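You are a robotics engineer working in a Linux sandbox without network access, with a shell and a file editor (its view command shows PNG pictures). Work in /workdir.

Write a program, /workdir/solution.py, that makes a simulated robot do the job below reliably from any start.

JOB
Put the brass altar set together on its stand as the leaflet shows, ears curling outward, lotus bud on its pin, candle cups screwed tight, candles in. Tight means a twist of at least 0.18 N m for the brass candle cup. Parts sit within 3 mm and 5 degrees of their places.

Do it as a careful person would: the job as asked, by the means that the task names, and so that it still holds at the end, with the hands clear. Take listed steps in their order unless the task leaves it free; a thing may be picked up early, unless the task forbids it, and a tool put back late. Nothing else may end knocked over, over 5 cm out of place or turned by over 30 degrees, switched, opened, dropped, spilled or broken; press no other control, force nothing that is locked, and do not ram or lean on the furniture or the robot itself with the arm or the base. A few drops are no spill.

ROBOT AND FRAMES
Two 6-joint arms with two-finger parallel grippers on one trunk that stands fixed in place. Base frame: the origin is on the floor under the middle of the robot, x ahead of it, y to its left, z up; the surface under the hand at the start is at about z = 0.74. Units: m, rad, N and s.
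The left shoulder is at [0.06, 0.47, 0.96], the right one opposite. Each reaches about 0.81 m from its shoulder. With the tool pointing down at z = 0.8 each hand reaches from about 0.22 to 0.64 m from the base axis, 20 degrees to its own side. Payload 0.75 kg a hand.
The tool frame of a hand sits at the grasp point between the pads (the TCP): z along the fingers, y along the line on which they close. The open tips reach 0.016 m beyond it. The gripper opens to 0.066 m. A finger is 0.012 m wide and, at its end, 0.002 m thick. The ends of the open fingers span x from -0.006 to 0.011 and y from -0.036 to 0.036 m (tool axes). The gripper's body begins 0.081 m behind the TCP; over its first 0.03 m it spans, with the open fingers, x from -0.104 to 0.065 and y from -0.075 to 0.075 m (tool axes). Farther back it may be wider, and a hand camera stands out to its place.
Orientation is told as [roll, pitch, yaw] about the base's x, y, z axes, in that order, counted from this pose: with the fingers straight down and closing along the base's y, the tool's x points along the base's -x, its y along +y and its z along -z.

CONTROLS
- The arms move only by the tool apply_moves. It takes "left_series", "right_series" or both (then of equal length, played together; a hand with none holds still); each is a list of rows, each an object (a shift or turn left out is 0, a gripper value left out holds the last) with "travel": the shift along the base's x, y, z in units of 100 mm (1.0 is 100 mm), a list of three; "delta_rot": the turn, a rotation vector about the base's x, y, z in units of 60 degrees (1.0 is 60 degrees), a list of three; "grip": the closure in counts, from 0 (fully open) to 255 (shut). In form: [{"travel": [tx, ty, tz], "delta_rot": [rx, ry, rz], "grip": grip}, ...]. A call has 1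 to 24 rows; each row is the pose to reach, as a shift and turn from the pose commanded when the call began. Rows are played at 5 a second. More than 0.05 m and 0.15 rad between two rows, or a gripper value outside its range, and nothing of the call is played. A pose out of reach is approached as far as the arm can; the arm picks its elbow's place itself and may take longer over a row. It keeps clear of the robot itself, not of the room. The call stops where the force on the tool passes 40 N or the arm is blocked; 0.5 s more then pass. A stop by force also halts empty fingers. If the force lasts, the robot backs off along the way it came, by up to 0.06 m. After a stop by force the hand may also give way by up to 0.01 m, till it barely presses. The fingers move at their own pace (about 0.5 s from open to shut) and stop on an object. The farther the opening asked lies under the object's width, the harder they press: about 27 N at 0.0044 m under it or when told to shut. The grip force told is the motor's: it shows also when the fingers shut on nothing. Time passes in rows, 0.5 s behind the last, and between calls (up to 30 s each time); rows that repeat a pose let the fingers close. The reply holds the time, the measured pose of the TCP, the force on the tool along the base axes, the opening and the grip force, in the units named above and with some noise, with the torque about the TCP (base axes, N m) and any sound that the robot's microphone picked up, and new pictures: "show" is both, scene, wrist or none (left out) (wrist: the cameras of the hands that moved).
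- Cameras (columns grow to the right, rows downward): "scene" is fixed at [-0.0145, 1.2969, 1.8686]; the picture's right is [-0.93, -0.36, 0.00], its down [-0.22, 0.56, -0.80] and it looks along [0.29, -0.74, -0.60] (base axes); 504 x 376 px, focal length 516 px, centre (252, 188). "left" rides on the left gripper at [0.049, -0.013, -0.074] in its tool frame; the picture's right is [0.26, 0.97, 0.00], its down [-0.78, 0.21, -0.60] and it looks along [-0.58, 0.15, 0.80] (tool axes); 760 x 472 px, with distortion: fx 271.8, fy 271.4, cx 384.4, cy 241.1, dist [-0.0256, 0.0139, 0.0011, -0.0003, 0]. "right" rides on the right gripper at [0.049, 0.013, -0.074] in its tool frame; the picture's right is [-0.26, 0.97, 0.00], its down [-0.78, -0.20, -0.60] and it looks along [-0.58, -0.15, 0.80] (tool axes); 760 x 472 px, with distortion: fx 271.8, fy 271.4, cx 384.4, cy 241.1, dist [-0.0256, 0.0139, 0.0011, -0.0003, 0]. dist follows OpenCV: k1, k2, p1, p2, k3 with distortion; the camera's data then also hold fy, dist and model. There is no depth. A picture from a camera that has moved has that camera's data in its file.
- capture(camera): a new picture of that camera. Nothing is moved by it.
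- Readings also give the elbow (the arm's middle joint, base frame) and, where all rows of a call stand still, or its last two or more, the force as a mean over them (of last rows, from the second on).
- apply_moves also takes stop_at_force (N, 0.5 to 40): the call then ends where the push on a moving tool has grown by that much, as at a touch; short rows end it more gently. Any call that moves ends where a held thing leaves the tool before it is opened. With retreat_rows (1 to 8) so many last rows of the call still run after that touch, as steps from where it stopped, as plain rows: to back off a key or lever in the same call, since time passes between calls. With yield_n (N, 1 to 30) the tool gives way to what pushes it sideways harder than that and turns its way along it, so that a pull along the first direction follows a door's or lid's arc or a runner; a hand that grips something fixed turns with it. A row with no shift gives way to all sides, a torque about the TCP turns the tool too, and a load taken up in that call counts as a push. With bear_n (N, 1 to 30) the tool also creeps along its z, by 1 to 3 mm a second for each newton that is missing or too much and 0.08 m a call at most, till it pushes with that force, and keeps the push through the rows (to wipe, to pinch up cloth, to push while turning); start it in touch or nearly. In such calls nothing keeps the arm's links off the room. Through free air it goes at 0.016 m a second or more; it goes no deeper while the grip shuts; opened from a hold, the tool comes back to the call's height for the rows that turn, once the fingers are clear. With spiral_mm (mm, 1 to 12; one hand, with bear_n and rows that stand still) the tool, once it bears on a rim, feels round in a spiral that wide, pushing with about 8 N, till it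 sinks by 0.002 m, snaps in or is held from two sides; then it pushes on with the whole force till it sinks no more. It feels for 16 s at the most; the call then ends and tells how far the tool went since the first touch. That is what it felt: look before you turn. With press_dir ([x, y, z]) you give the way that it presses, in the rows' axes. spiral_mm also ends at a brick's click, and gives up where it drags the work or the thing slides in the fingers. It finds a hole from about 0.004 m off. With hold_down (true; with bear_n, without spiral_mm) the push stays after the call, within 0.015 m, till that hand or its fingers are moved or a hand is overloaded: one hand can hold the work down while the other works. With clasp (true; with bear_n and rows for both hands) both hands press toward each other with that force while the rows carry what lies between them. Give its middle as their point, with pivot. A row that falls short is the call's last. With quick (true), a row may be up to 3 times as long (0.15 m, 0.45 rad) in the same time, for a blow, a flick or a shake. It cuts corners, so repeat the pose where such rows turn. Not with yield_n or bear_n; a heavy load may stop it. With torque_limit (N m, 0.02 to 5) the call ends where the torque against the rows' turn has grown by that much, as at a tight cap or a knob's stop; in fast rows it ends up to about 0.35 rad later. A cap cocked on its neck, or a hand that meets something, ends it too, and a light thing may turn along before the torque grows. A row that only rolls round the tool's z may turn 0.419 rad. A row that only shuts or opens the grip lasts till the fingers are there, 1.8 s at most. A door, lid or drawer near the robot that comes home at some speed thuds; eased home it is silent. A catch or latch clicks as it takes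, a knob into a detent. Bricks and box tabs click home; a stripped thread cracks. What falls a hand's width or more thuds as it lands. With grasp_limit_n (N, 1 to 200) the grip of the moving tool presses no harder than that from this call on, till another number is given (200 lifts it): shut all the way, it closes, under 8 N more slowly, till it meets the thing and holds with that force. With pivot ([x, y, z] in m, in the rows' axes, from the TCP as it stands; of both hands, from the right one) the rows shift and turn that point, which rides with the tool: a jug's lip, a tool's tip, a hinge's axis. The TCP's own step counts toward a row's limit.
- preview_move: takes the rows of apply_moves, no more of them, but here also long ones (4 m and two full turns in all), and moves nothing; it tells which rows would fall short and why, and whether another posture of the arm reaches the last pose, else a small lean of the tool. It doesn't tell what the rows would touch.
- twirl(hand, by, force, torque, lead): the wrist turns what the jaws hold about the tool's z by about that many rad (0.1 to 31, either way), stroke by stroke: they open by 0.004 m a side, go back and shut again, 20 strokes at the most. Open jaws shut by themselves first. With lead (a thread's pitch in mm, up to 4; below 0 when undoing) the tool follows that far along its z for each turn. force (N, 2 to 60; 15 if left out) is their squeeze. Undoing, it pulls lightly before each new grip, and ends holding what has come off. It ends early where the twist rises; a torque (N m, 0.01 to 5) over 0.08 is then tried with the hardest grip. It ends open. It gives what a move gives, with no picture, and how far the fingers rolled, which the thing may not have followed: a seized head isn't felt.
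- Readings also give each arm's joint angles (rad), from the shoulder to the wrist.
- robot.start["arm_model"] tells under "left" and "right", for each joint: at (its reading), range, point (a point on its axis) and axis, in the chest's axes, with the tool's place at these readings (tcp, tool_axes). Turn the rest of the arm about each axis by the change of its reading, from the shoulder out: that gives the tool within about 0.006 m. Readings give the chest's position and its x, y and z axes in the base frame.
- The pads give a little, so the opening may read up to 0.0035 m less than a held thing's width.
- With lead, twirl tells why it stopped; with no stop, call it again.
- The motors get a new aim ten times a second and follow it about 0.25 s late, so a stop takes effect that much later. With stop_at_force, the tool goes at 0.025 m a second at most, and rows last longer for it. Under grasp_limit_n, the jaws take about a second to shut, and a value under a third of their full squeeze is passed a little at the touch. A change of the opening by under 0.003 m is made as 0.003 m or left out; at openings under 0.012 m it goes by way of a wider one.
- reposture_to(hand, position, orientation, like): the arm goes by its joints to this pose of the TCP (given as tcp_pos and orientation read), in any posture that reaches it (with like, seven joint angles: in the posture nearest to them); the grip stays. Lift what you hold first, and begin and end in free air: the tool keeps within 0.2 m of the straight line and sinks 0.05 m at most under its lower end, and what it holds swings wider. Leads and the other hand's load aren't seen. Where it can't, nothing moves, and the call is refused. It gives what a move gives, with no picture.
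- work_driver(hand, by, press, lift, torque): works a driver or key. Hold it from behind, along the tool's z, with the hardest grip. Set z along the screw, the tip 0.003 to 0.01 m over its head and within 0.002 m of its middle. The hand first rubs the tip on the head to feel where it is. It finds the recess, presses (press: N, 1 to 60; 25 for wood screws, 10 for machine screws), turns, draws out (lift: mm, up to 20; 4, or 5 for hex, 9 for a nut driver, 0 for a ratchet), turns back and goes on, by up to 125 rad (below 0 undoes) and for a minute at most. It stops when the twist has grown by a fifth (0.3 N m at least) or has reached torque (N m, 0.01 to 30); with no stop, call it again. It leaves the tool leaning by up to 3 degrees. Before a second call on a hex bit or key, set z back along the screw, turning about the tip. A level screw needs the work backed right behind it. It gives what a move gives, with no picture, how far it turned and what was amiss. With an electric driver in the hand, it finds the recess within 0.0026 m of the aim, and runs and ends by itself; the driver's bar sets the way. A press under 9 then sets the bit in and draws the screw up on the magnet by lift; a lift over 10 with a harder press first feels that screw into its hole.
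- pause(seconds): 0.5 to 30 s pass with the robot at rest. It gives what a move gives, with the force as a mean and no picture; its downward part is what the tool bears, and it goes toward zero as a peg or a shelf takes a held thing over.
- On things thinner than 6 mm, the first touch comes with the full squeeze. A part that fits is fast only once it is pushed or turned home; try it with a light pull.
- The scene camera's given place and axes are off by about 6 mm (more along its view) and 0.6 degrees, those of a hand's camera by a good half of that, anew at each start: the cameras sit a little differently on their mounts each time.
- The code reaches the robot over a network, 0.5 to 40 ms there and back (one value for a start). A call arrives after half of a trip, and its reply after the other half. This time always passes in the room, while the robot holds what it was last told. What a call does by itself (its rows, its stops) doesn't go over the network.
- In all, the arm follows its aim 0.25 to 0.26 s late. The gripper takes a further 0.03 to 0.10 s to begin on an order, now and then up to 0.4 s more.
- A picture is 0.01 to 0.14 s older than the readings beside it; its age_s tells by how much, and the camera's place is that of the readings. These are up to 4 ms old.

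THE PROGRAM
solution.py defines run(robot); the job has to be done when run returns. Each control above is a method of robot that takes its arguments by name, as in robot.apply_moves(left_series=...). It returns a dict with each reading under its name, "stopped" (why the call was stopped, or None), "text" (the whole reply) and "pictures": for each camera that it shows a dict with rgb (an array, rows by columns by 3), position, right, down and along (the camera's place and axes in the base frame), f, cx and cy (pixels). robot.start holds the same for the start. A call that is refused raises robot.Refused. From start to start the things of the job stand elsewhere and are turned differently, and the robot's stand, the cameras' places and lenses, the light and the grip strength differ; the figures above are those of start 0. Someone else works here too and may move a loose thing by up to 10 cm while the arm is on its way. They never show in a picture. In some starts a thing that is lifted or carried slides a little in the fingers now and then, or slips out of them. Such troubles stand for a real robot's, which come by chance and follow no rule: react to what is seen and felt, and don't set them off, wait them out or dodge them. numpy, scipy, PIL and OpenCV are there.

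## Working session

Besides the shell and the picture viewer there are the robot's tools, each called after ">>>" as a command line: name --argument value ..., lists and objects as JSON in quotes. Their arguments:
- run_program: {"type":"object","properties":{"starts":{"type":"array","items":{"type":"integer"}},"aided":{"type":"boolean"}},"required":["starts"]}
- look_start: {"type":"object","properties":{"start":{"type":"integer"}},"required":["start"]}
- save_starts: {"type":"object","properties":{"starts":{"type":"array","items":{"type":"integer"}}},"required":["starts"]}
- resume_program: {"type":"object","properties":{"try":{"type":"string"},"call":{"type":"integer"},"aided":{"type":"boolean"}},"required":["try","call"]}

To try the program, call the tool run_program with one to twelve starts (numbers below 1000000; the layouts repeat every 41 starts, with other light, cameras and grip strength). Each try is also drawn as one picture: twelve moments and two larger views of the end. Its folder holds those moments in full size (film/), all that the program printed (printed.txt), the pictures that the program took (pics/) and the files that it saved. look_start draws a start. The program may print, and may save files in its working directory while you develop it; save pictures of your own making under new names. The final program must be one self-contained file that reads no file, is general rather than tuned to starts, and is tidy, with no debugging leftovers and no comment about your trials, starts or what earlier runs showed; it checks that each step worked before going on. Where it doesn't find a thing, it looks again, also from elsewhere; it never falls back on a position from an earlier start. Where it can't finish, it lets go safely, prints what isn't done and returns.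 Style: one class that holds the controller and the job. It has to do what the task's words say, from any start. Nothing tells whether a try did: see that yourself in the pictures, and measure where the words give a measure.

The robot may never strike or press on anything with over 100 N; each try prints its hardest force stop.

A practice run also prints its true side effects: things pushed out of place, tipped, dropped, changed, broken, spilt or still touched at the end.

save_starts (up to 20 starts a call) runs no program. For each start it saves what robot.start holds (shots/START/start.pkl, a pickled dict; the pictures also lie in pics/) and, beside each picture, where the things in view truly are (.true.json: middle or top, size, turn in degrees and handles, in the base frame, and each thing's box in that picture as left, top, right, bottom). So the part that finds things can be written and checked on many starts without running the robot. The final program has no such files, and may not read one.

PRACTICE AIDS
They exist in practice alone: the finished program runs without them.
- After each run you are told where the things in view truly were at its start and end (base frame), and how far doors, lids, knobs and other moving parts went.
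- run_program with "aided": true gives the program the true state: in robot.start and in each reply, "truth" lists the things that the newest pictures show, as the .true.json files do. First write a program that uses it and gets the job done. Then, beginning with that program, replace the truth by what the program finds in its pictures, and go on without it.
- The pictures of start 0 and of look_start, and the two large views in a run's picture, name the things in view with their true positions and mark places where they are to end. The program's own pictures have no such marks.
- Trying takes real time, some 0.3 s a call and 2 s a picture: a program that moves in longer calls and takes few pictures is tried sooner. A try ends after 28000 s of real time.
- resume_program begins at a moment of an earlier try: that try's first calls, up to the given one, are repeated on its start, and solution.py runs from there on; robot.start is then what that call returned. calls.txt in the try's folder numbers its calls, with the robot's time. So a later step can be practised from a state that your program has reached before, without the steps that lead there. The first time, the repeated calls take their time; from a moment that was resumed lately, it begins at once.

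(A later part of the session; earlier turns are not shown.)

>>> run_program --starts '[127,165,207,126,87,129,89,132,93,94]'

```text
start 127: the program ran to its end; ended at 1424 s after 1196 calls; force stops 0; side effects: none; picture: runs/046_start127/film.png
truly, at the start (base frame, m): brass bell piece middle [0.584, 0.396, 0.755], turned 36.0 degrees; brass vase piece middle [0.683, -0.231, 0.763], turned 120.0 degrees; brass drip pan middle [0.69, 0.439, 0.747], turned 176.0 degrees; brass neck piece middle [0.512, 0.348, 0.752], turned 43.0 degrees; red altar candle middle [0.394, -0.122, 0.775], turned -70.0 degrees; brass censer ear middle [0.38, -0.023, 0.748], turned -112.0 degrees; brass bell piece middle [0.447, -0.39, 0.755], turned -70.0 degrees; brass vase piece middle [0.651, 0.332, 0.763], turned 96.0 degrees; brass drip pan middle [0.664, -0.352, 0.747], turned 48.0 degrees; brass neck piece middle [0.593, -0.136, 0.752], turned -30.0 degrees; red altar candle middle [0.409, -0.163, 0.775], turned -70.0 degrees; brass censer ear middle [0.451, -0.275, 0.774], turned -70.0 degrees; brass censer pot middle [0.429, 0.328, 0.777], turned -109.0 degrees; brass censer lid middle [0.371, 0.086, 0.765], turned 71.0 degrees; brass lotus bud middle [0.455, 0.004, 0.758], turned -31.0 degrees; brass candle cup middle [0.332, 0.348, 0.757], turned 152.0 degrees
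truly, at the end (base frame, m): brass bell piece middle [0.581, 0.245, 0.791], turned 23.0 degrees; brass vase piece middle [0.582, -0.024, 0.828], turned -176.0 degrees; brass drip pan middle [0.581, 0.245, 0.858], turned 158.0 degrees; brass neck piece middle [0.581, 0.245, 0.878], turned 146.0 degrees; red altar candle middle [0.581, 0.245, 0.937], turned -29.0 degrees; brass censer ear middle [0.581, 0.172, 0.846], turned 90.0 degrees; brass bell piece middle [0.581, -0.024, 0.791], turned -22.0 degrees; brass vase piece middle [0.581, 0.245, 0.828], turned 110.0 degrees; brass drip pan middle [0.582, -0.024, 0.858], turned 155.0 degrees; brass neck piece middle [0.582, -0.025, 0.878], turned 6.0 degrees; red altar candle middle [0.581, -0.025, 0.937], turned -51.0 degrees; brass censer ear middle [0.581, 0.048, 0.846], turned -90.0 degrees; brass censer pot middle [0.581, 0.11, 0.807], turned -90.0 degrees; brass censer lid middle [0.581, 0.109, 0.862], turned 90.0 degrees; brass lotus bud middle [0.581, 0.109, 0.895], turned -9.0 degrees; brass candle cup middle [0.581, 0.245, 0.907], turned -156.0 degrees
Trouble: the bell has slipped
The altar set stands complete.

start 165: the program ran to its end; ended at 3576 s after 2851 calls; force stops 0; side effects: none; picture: runs/046_start165/film.png
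truly, at the start (base frame, m): brass bell piece middle [0.553, 0.244, 0.755], turned -31.0 degrees; brass vase piece middle [0.395, -0.308, 0.763], turned -50.0 degrees; brass drip pan middle [0.462, 0.276, 0.747], turned 14.0 degrees; brass neck piece middle [0.588, -0.033, 0.752], turned -19.0 degrees; red altar candle middle [0.245, -0.249, 0.775], turned -84.0 degrees; brass censer ear middle [0.283, -0.175, 0.748], turned -76.0 degrees; brass bell piece middle [0.575, -0.406, 0.755], turned 80.0 degrees; brass vase piece middle [0.4, 0.201, 0.763], turned -72.0 degrees; brass drip pan middle [0.492, -0.437, 0.747], turned 70.0 degrees; brass neck piece middle [0.35, -0.132, 0.752], turned 5.0 degrees; red altar candle middle [0.249, -0.293, 0.775], turned -84.0 degrees; brass censer ear middle [0.262, -0.412, 0.774], turned -84.0 degrees; brass censer pot middle [0.294, 0.257, 0.777], turned -76.0 degrees; brass censer lid middle [0.342, -0.045, 0.765], turned 0.0 degrees; brass lotus bud middle [0.592, -0.153, 0.758], turned 1.0 degrees; brass candle cup middle [0.316, 0.063, 0.757], turned -166.0 degrees
truly, at the end (base frame, m): brass bell piece middle [0.481, 0.095, 0.791], turned -96.0 degrees; brass vase piece middle [0.481, -0.175, 0.828], turned -97.0 degrees; brass drip pan middle [0.481, 0.095, 0.858], turned -3.0 degrees; brass neck piece middle [0.481, -0.175, 0.878], turned -36.0 degrees; red altar candle middle [0.244, -0.25, 0.775], turned -84.0 degrees; brass censer ear middle [0.481, 0.021, 0.846], turned 90.0 degrees; brass bell piece middle [0.481, -0.175, 0.791], turned 132.0 degrees; brass vase piece middle [0.481, 0.095, 0.828], turned -78.0 degrees; brass drip pan middle [0.481, -0.175, 0.858], turned 143.0 degrees; brass neck piece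 middle [0.481, 0.095, 0.878], turned 21.0 degrees; red altar candle middle [0.248, -0.294, 0.775], turned -84.0 degrees; brass censer ear middle [0.499, -0.335, 0.753], turned -135.0 degrees; brass censer pot middle [0.481, -0.041, 0.807], turned 90.0 degrees; brass censer lid middle [0.342, -0.045, 0.765], turned 0.0 degrees; brass lotus bud middle [0.592, -0.153, 0.758], turned 1.0 degrees; brass candle cup middle [0.48, 0.095, 0.907], turned -100.0 degrees
Trouble: the cup has slipped
Trouble: the ear has slipped
Trouble: the job takes too many steps
Trouble: the job takes too many steps
Trouble: the job takes too many steps
Trouble: the job takes too many steps
Trouble: the job takes too many steps
Trouble: the job takes too many steps
Not done: ear not in its place, lid not in its place, bud not in its place, candle not in its place.

start 207: the program ran to its end; ended at 1380 s after 1137 calls; force stops 0; side effects: none; picture: runs/046_start207/film.png
truly, at the start (base frame, m): brass bell piece middle [0.235, 0.299, 0.755], turned 42.0 degrees; brass vase piece middle [0.544, -0.308, 0.763], turned 171.0 degrees; brass drip pan middle [0.546, 0.276, 0.747], turned -118.0 degrees; brass neck piece middle [0.361, 0.344, 0.752], turned -56.0 degrees; red altar candle middle [0.251, -0.248, 0.775], turned -95.0 degrees; brass censer ear middle [0.478, -0.248, 0.748], turned 104.0 degrees; brass bell piece middle [0.62, -0.383, 0.755], turned -94.0 degrees; brass vase piece middle [0.447, 0.368, 0.763], turned -84.0 degrees; brass drip pan middle [0.386, -0.435, 0.747], turned 130.0 degrees; brass neck piece middle [0.526, -0.188, 0.752], turned -178.0 degrees; red altar candle middle [0.247, -0.292, 0.775], turned -95.0 degrees; brass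 censer ear middle [0.236, -0.411, 0.774], turned -95.0 degrees; brass censer pot middle [0.274, 0.175, 0.777], turned 135.0 degrees; brass censer lid middle [0.311, 0.021, 0.765], turned 103.0 degrees; brass lotus bud middle [0.324, -0.175, 0.758], turned -79.0 degrees; brass candle cup middle [0.316, 0.414, 0.757], turned 41.0 degrees
truly, at the end (base frame, m): brass bell piece middle [0.431, 0.145, 0.791], turned 121.0 degrees; brass vase piece middle [0.43, -0.125, 0.828], turned -166.0 degrees; red altar candle middle [0.43, -0.126, 0.937], turned -97.0 degrees; brass censer ear middle [0.431, 0.071, 0.846], turned 90.0 degrees; brass bell piece middle [0.43, -0.125, 0.791], turned -88.0 degrees; brass drip pan middle [0.43, -0.125, 0.858], turned 165.0 degrees; brass neck piece middle [0.43, -0.125, 0.878], turned -144.0 degrees; red altar candle middle [0.43, 0.144, 0.937], turned 166.0 degrees; brass censer ear middle [0.431, -0.052, 0.846], turned -90.0 degrees; brass censer pot middle [0.431, 0.009, 0.807], turned 90.0 degrees; brass censer lid middle [0.431, 0.01, 0.862], turned 89.0 degrees; brass lotus bud middle [0.431, 0.01, 0.895], turned -64.0 degrees; brass candle cup middle [0.43, -0.125, 0.907], turned 115.0 degrees; pine holder middle [0.242, -0.331, 0.75], turned -96.0 degrees
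Trouble: the next bud does not show
The altar set stands complete.

start 126: the program ran to its end; ended at 1796 s after 1373 calls; force stops 0; side effects: none; picture: runs/046_start126/film.png
truly, at the start (base frame, m): brass bell piece middle [0.458, 0.347, 0.755], turned -43.0 degrees; brass vase piece middle [0.365, -0.085, 0.763], turned -30.0 degrees; brass drip pan middle [0.568, 0.312, 0.747], turned -21.0 degrees; brass neck piece middle [0.593, 0.072, 0.752], turned -128.0 degrees; red altar candle middle [0.315, -0.168, 0.775], turned -90.0 degrees; brass censer ear middle [0.499, -0.286, 0.748], turned -138.0 degrees; brass bell piece middle [0.529, -0.396, 0.755], turned -63.0 degrees; brass vase piece middle [0.6, 0.138, 0.763], turned -102.0 degrees; brass drip pan middle [0.682, -0.311, 0.747], turned -165.0 degrees; brass neck piece middle [0.247, -0.11, 0.752], turned 49.0 degrees; red altar candle middle [0.315, -0.212, 0.775], turned -90.0 degrees; brass censer ear middle [0.315, -0.331, 0.774], turned -90.0 degrees; brass censer pot middle [0.314, 0.189, 0.777], turned 4.0 degrees; brass censer lid middle [0.511, -0.197, 0.765], turned -168.0 degrees; brass lotus bud middle [0.375, 0.117, 0.758], turned -121.0 degrees; brass candle cup middle [0.344, 0.366, 0.757], turned -56.0 degrees
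truly, at the end (base frame, m): brass bell piece middle [0.481, 0.195, 0.791], turned -40.0 degrees; brass vase piece middle [0.481, -0.075, 0.828], turned -69.0 degrees; brass drip pan middle [0.481, 0.195, 0.858], turned -37.0 degrees; brass neck piece middle [0.481, 0.195, 0.878], turned -140.0 degrees; red altar candle middle [0.48, -0.075, 0.937], turned -144.0 degrees; brass censer ear middle [0.481, 0.122, 0.846], turned 90.0 degrees; brass bell piece middle [0.481, -0.075, 0.791], turned -51.0 degrees; brass vase piece middle [0.481, 0.195, 0.828], turned -101.0 degrees; brass drip pan middle [0.481, -0.075, 0.858], turned -144.0 degrees; brass neck piece middle [0.481, -0.075, 0.878], turned -42.0 degrees; red altar candle middle [0.481, 0.195, 0.937], turned -104.0 degrees; brass censer ear middle [0.481, -0.001, 0.846], turned -90.0 degrees; brass censer pot middle [0.481, 0.06, 0.807], turned -90.0 degrees; brass censer lid middle [0.481, 0.06, 0.862], turned 90.0 degrees; brass lotus bud middle [0.481, 0.059, 0.895], turned -151.0 degrees; brass candle cup middle [0.481, 0.195, 0.907], turned -81.0 degrees
Trouble: the bell is not where it was
Trouble: the holder hangs on the ear
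Trouble: no way found to bring the next candle to its place
The altar set stands complete.

start 87: the program ran to its end; ended at 1450 s after 1167 calls; force stops 0; side effects: none; picture: runs/046_start87/film.png
truly, at the start (base frame, m): brass bell piece middle [0.595, -0.056, 0.755], turned -57.0 degrees; brass vase piece middle [0.233, -0.428, 0.763], turned -116.0 degrees; brass drip pan middle [0.589, 0.174, 0.747], turned 159.0 degrees; brass neck piece middle [0.375, 0.029, 0.752], turned 124.0 degrees; red altar candle middle [0.306, -0.351, 0.775], turned -90.0 degrees; brass censer ear middle [0.443, -0.434, 0.748], turned 12.0 degrees; brass bell piece middle [0.355, -0.248, 0.755], turned 53.0 degrees; brass vase piece middle [0.442, 0.118, 0.763], turned -107.0 degrees; brass drip pan middle [0.326, -0.619, 0.747], turned -88.0 degrees; brass neck piece middle [0.227, -0.236, 0.752], turned -105.0 degrees; red altar candle middle [0.306, -0.395, 0.775], turned -90.0 degrees; brass censer ear middle [0.307, -0.514, 0.774], turned -90.0 degrees; brass censer pot middle [0.273, -0.017, 0.777], turned -18.0 degrees; brass censer lid middle [0.317, -0.137, 0.765], turned -54.0 degrees; brass lotus bud middle [0.277, -0.252, 0.758], turned -64.0 degrees; brass candle cup middle [0.335, 0.241, 0.757], turned 36.0 degrees
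truly, at the end (base frame, m): brass bell piece middle [0.481, -0.005, 0.791], turned -42.0 degrees; brass vase piece middle [0.481, -0.275, 0.828], turned 95.0 degrees; brass drip pan middle [0.481, -0.005, 0.858], turned 125.0 degrees; brass neck piece middle [0.48, -0.005, 0.878], turned 163.0 degrees; red altar candle middle [0.48, -0.275, 0.937], turned -114.0 degrees; brass censer ear middle [0.481, -0.078, 0.846], turned 90.0 degrees; brass bell piece middle [0.481, -0.275, 0.791], turned 69.0 degrees; brass vase piece middle [0.481, -0.005, 0.828], turned -147.0 degrees; brass drip pan middle [0.48, -0.275, 0.858], turned -35.0 degrees; brass neck piece middle [0.481, -0.275, 0.878], turned 113.0 degrees; red altar candle middle [0.48, -0.005, 0.937], turned 37.0 degrees; brass censer ear middle [0.481, -0.201, 0.846], turned -90.0 degrees; brass censer pot middle [0.481, -0.139, 0.807], turned 90.0 degrees; brass censer lid middle [0.481, -0.138, 0.862], turned -90.0 degrees; brass lotus bud middle [0.481, -0.138, 0.895], turned -132.0 degrees; brass candle cup middle [0.48, -0.005, 0.907], turned -61.0 degrees
Trouble: the ear has slipped
The altar set stands complete.

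start 129: the program ran to its end; ended at 1318 s after 1113 calls; force stops 0; side effects: none; picture: runs/046_start129/film.png
truly, at the start (base frame, m): brass bell piece middle [0.369, 0.08, 0.755], turned 76.0 degrees; brass vase piece middle [0.243, -0.319, 0.763], turned 19.0 degrees; brass drip pan middle [0.511, 0.282, 0.747], turned 50.0 degrees; brass neck piece middle [0.593, -0.025, 0.752], turned 31.0 degrees; red altar candle middle [0.307, -0.22, 0.775], turned -91.0 degrees; brass censer ear middle [0.28, -0.11, 0.748], turned 169.0 degrees; brass bell piece middle [0.498, -0.222, 0.755], turned 79.0 degrees; brass vase piece middle [0.217, 0.243, 0.763], turned 142.0 degrees; brass drip pan middle [0.663, -0.228, 0.747], turned 168.0 degrees; brass neck piece middle [0.357, -0.152, 0.752], turned 93.0 degrees; red altar candle middle [0.306, -0.264, 0.775], turned -91.0 degrees; brass censer ear middle [0.304, -0.383, 0.774], turned -91.0 degrees; brass censer pot middle [0.349, 0.317, 0.777], turned -150.0 degrees; brass censer lid middle [0.354, -0.011, 0.765], turned -60.0 degrees; brass lotus bud middle [0.327, 0.182, 0.758], turned 146.0 degrees; brass candle cup middle [0.555, 0.371, 0.757], turned 67.0 degrees
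truly, at the end (base frame, m): brass bell piece middle [0.481, 0.145, 0.791], turned 25.0 degrees; brass vase piece middle [0.481, -0.125, 0.828], turned -101.0 degrees; brass drip pan middle [0.481, 0.144, 0.858], turned 33.0 degrees; brass neck piece middle [0.481, -0.125, 0.878], turned 32.0 degrees; red altar candle middle [0.481, 0.145, 0.937], turned -23.0 degrees; brass censer ear middle [0.481, 0.071, 0.846], turned 90.0 degrees; brass bell piece middle [0.481, -0.125, 0.791], turned 131.0 degrees; brass vase piece middle [0.481, 0.144, 0.828], turned -93.0 degrees; brass drip pan middle [0.481, -0.125, 0.858], turned -173.0 degrees; brass neck piece middle [0.481, 0.144, 0.878], turned 137.0 degrees; red altar candle middle [0.48, -0.125, 0.937], turned -127.0 degrees; brass censer ear middle [0.481, -0.052, 0.846], turned -90.0 degrees; brass censer pot middle [0.481, 0.009, 0.807], turned 90.0 degrees; brass censer lid middle [0.48, 0.01, 0.862], turned -90.0 degrees; brass lotus bud middle [0.48, 0.01, 0.895], turned -178.0 degrees; brass candle cup middle [0.48, 0.145, 0.907], turned 64.0 degrees
The altar set stands complete.

start 89: the program ran to its end; ended at 1259 s after 1055 calls; force stops 0; side effects: none; picture: runs/046_start89/film.png
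truly, at the start (base frame, m): brass bell piece middle [0.586, 0.255, 0.755], turned 28.0 degrees; brass vase piece middle [0.239, -0.372, 0.763], turned -105.0 degrees; brass drip pan middle [0.494, 0.291, 0.747], turned -131.0 degrees; brass neck piece middle [0.368, 0.159, 0.752], turned 95.0 degrees; red altar candle middle [0.371, -0.291, 0.775], turned -102.0 degrees; brass censer ear middle [0.273, -0.202, 0.748], turned -20.0 degrees; brass bell piece middle [0.447, -0.43, 0.755], turned -74.0 degrees; brass vase piece middle [0.406, 0.264, 0.763], turned -108.0 degrees; brass drip pan middle [0.52, -0.302, 0.747], turned 58.0 degrees; brass neck piece middle [0.244, -0.094, 0.752], turned -145.0 degrees; red altar candle middle [0.361, -0.334, 0.775], turned -102.0 degrees; brass censer ear middle [0.336, -0.451, 0.774], turned -102.0 degrees; brass censer pot middle [0.286, 0.147, 0.777], turned -109.0 degrees; brass censer lid middle [0.327, -0.076, 0.765], turned -97.0 degrees; brass lotus bud middle [0.337, -0.18, 0.758], turned -113.0 degrees; brass candle cup middle [0.389, 0.329, 0.757], turned -55.0 degrees
truly, at the end (base frame, m): brass bell piece middle [0.481, 0.095, 0.791], turned 13.0 degrees; brass vase piece middle [0.481, -0.175, 0.828], turned 60.0 degrees; brass drip pan middle [0.481, 0.095, 0.858], turned -153.0 degrees; brass neck piece middle [0.481, 0.095, 0.878], turned -174.0 degrees; red altar candle middle [0.48, 0.095, 0.937], turned -142.0 degrees; brass censer ear middle [0.48, 0.022, 0.846], turned 90.0 degrees; brass bell piece middle [0.481, -0.174, 0.791], turned -9.0 degrees; brass vase piece middle [0.481, 0.095, 0.828], turned -101.0 degrees; brass drip pan middle [0.481, -0.175, 0.858], turned 66.0 degrees; brass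 neck piece middle [0.481, -0.175, 0.878], turned 116.0 degrees; red altar candle middle [0.48, -0.175, 0.937], turned -136.0 degrees; brass censer ear middle [0.48, -0.101, 0.846], turned -90.0 degrees; brass censer pot middle [0.48, -0.04, 0.807], turned 90.0 degrees; brass censer lid middle [0.48, -0.04, 0.862], turned -89.0 degrees; brass lotus bud middle [0.48, -0.039, 0.895], turned -66.0 degrees; brass candle cup middle [0.48, 0.095, 0.907], turned -54.0 degrees
The altar set stands complete.

start 132: the program ran to its end; ended at 1362 s after 1139 calls; force stops 0; side effects: none; picture: runs/046_start132/film.png
truly, at the start (base frame, m): brass bell piece middle [0.506, 0.26, 0.755], turned 4.0 degrees; brass vase piece middle [0.249, -0.157, 0.763], turned -76.0 degrees; brass drip pan middle [0.522, 0.342, 0.747], turned -120.0 degrees; brass neck piece middle [0.597, 0.203, 0.752], turned 149.0 degrees; red altar candle middle [0.364, -0.232, 0.775], turned -96.0 degrees; brass censer ear middle [0.566, -0.222, 0.748], turned -161.0 degrees; brass bell piece middle [0.311, -0.483, 0.755], turned 166.0 degrees; brass vase piece middle [0.42, 0.268, 0.763], turned -46.0 degrees; brass drip pan middle [0.615, -0.364, 0.747], turned 30.0 degrees; brass neck piece middle [0.592, -0.076, 0.752], turned 60.0 degrees; red altar candle middle [0.359, -0.276, 0.775], turned -96.0 degrees; brass censer ear middle [0.347, -0.394, 0.774], turned -96.0 degrees; brass censer pot middle [0.301, 0.25, 0.777], turned -156.0 degrees; brass censer lid middle [0.315, -0.049, 0.765], turned 48.0 degrees; brass lotus bud middle [0.544, -0.291, 0.758], turned -5.0 degrees; brass candle cup middle [0.642, 0.376, 0.757], turned 159.0 degrees
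truly, at the end (base frame, m): brass bell piece middle [0.481, 0.145, 0.791], turned -81.0 degrees; brass vase piece middle [0.481, -0.125, 0.828], turned -148.0 degrees; brass drip pan middle [0.481, 0.144, 0.858], turned -142.0 degrees; brass neck piece middle [0.481, 0.145, 0.878], turned 156.0 degrees; red altar candle middle [0.48, -0.125, 0.937], turned -110.0 degrees; brass censer ear middle [0.481, 0.071, 0.846], turned 90.0 degrees; brass bell piece middle [0.481, -0.125, 0.791], turned 132.0 degrees; brass vase piece middle [0.481, 0.144, 0.828], turned -48.0 degrees; brass drip pan middle [0.481, -0.125, 0.858], turned 66.0 degrees; brass neck piece middle [0.481, -0.125, 0.878], turned 29.0 degrees; red altar candle middle [0.48, 0.144, 0.937], turned -134.0 degrees; brass censer ear middle [0.481, -0.052, 0.846], turned -90.0 degrees; brass censer pot middle [0.481, 0.01, 0.807], turned 90.0 degrees; brass censer lid middle [0.481, 0.01, 0.862], turned 90.0 degrees; brass lotus bud middle [0.482, 0.01, 0.895], turned -12.0 degrees; brass candle cup middle [0.481, 0.145, 0.907], turned 83.0 degrees
The altar set stands complete.

start 93: the program ran to its end; ended at 1382 s after 1120 calls; force stops 0; side effects: none; picture: runs/046_start93/film.png
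truly, at the start (base frame, m): brass bell piece middle [0.528, 0.144, 0.755], turned 92.0 degrees; brass vase piece middle [0.372, -0.19, 0.763], turned -126.0 degrees; brass drip pan middle [0.279, 0.228, 0.747], turned -116.0 degrees; brass neck piece middle [0.243, 0.141, 0.752], turned -152.0 degrees; red altar candle middle [0.317, -0.327, 0.775], turned -87.0 degrees; brass censer ear middle [0.435, -0.372, 0.748], turned 90.0 degrees; brass bell piece middle [0.235, -0.329, 0.755], turned -118.0 degrees; brass vase piece middle [0.289, 0.048, 0.763], turned -176.0 degrees; brass drip pan middle [0.488, -0.468, 0.747], turned -29.0 degrees; brass neck piece middle [0.4, -0.433, 0.752], turned 52.0 degrees; red altar candle middle [0.319, -0.371, 0.775], turned -87.0 degrees; brass censer ear middle [0.325, -0.49, 0.774], turned -87.0 degrees; brass censer pot middle [0.363, 0.053, 0.777], turned -87.0 degrees; brass censer lid middle [0.293, -0.063, 0.765], turned -19.0 degrees; brass lotus bud middle [0.301, -0.206, 0.758], turned 59.0 degrees; brass candle cup middle [0.426, 0.331, 0.757], turned -114.0 degrees
truly, at the end (base frame, m): brass bell piece middle [0.481, 0.045, 0.791], turned 129.0 degrees; brass vase piece middle [0.481, -0.225, 0.828], turned -105.0 degrees; brass drip pan middle [0.481, 0.044, 0.858], turned -49.0 degrees; brass neck piece middle [0.481, 0.044, 0.878], turned -62.0 degrees; red altar candle middle [0.48, -0.225, 0.937], turned -105.0 degrees; brass censer ear middle [0.48, -0.028, 0.846], turned 91.0 degrees; brass bell piece middle [0.481, -0.225, 0.791], turned 68.0 degrees; brass vase piece middle [0.481, 0.044, 0.828], turned 84.0 degrees; brass drip pan middle [0.481, -0.225, 0.858], turned 38.0 degrees; brass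 neck piece middle [0.481, -0.225, 0.878], turned 74.0 degrees; red altar candle middle [0.48, 0.045, 0.937], turned 44.0 degrees; brass censer ear middle [0.481, -0.151, 0.846], turned -89.0 degrees; brass censer pot middle [0.481, -0.089, 0.807], turned -89.0 degrees; brass censer lid middle [0.48, -0.088, 0.862], turned -89.0 degrees; brass lotus bud middle [0.479, -0.088, 0.895], turned 111.0 degrees; brass candle cup middle [0.481, 0.045, 0.907], turned 152.0 degrees
The altar set stands complete.

start 94: the program ran to its end; ended at 1351 s after 1138 calls; force stops 0; side effects: none; picture: runs/046_start94/film.png
truly, at the start (base frame, m): brass bell piece middle [0.276, 0.36, 0.755], turned 0.0 degrees; brass vase piece middle [0.487, -0.117, 0.763], turned -30.0 degrees; brass drip pan middle [0.463, 0.436, 0.747], turned 123.0 degrees; brass neck piece middle [0.524, 0.334, 0.752], turned 66.0 degrees; red altar candle middle [0.367, -0.124, 0.775], turned -108.0 degrees; brass censer ear middle [0.214, -0.135, 0.748], turned 72.0 degrees; brass bell piece middle [0.393, -0.354, 0.755], turned -51.0 degrees; brass vase piece middle [0.253, 0.469, 0.763], turned -81.0 degrees; brass drip pan middle [0.569, -0.259, 0.747], turned -162.0 degrees; brass neck piece middle [0.597, -0.093, 0.752], turned -142.0 degrees; red altar candle middle [0.353, -0.166, 0.775], turned -108.0 degrees; brass censer ear middle [0.315, -0.279, 0.774], turned -108.0 degrees; brass censer pot middle [0.326, 0.211, 0.777], turned 88.0 degrees; brass censer lid middle [0.335, 0.079, 0.765], turned 25.0 degrees; brass lotus bud middle [0.236, 0.007, 0.758], turned 79.0 degrees; brass candle cup middle [0.386, 0.354, 0.757], turned 15.0 degrees
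truly, at the end (base frame, m): brass bell piece middle [0.481, 0.245, 0.791], turned 142.0 degrees; brass vase piece middle [0.481, -0.025, 0.828], turned -55.0 degrees; brass drip pan middle [0.481, 0.244, 0.858], turned 70.0 degrees; brass neck piece middle [0.481, 0.244, 0.878], turned 82.0 degrees; red altar candle middle [0.48, 0.245, 0.937], turned -85.0 degrees; brass censer ear middle [0.481, 0.172, 0.846], turned 90.0 degrees; brass bell piece middle [0.481, -0.025, 0.791], turned -102.0 degrees; brass vase piece middle [0.481, 0.244, 0.828], turned 137.0 degrees; brass drip pan middle [0.481, -0.025, 0.858], turned -141.0 degrees; brass neck piece middle [0.481, -0.025, 0.878], turned -134.0 degrees; red altar candle middle [0.48, -0.025, 0.937], turned -106.0 degrees; brass censer ear middle [0.481, 0.048, 0.846], turned -90.0 degrees; brass censer pot middle [0.481, 0.11, 0.807], turned 90.0 degrees; brass censer lid middle [0.481, 0.109, 0.862], turned 90.0 degrees; brass lotus bud middle [0.481, 0.109, 0.895], turned 170.0 degrees; brass candle cup middle [0.48, -0.025, 0.907], turned 62.0 degrees
The altar set stands complete.
```

```bash
cd /workdir; ls; cmp solution.py dev/final_v3.py && echo same; wc -l solution.py; cat runs/046_start165/printed.txt | head -50; ls runs/046_start165 runs/046_start165/film; tail -5 runs/046_start165/calls.txt
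```

```text
build.sh
dev
pics
runs
shots
solution.py
src
start0
same
1970 solution.py
Trouble: the cup has slipped
Trouble: the ear has slipped
Trouble: the job takes too many steps
Trouble: the job takes too many steps
Trouble: the job takes too many steps
Trouble: the job takes too many steps
Trouble: the job takes too many steps
Trouble: the job takes too many steps
Not done: ear not in its place, lid not in its place, bud not in its place, candle not in its place.
runs/046_start165:
calls.txt
film
film.png
pics
printed.txt
solution.py

runs/046_start165/film:
00_0s.png
01_96s.png
02_187s.png
03_352s.png
04_675s.png
05_930s.png
06_1145s.png
07_1568s.png
08_2139s.png
09_2630s.png
10_3069s.png
11_3576s.png
2844 3570.4 s apply_moves
2845 3572.1 s reposture_to
2846 3573.5 s reposture_to
2847 3574.8 s reposture_to
2848 3576.2 s reposture_to
```

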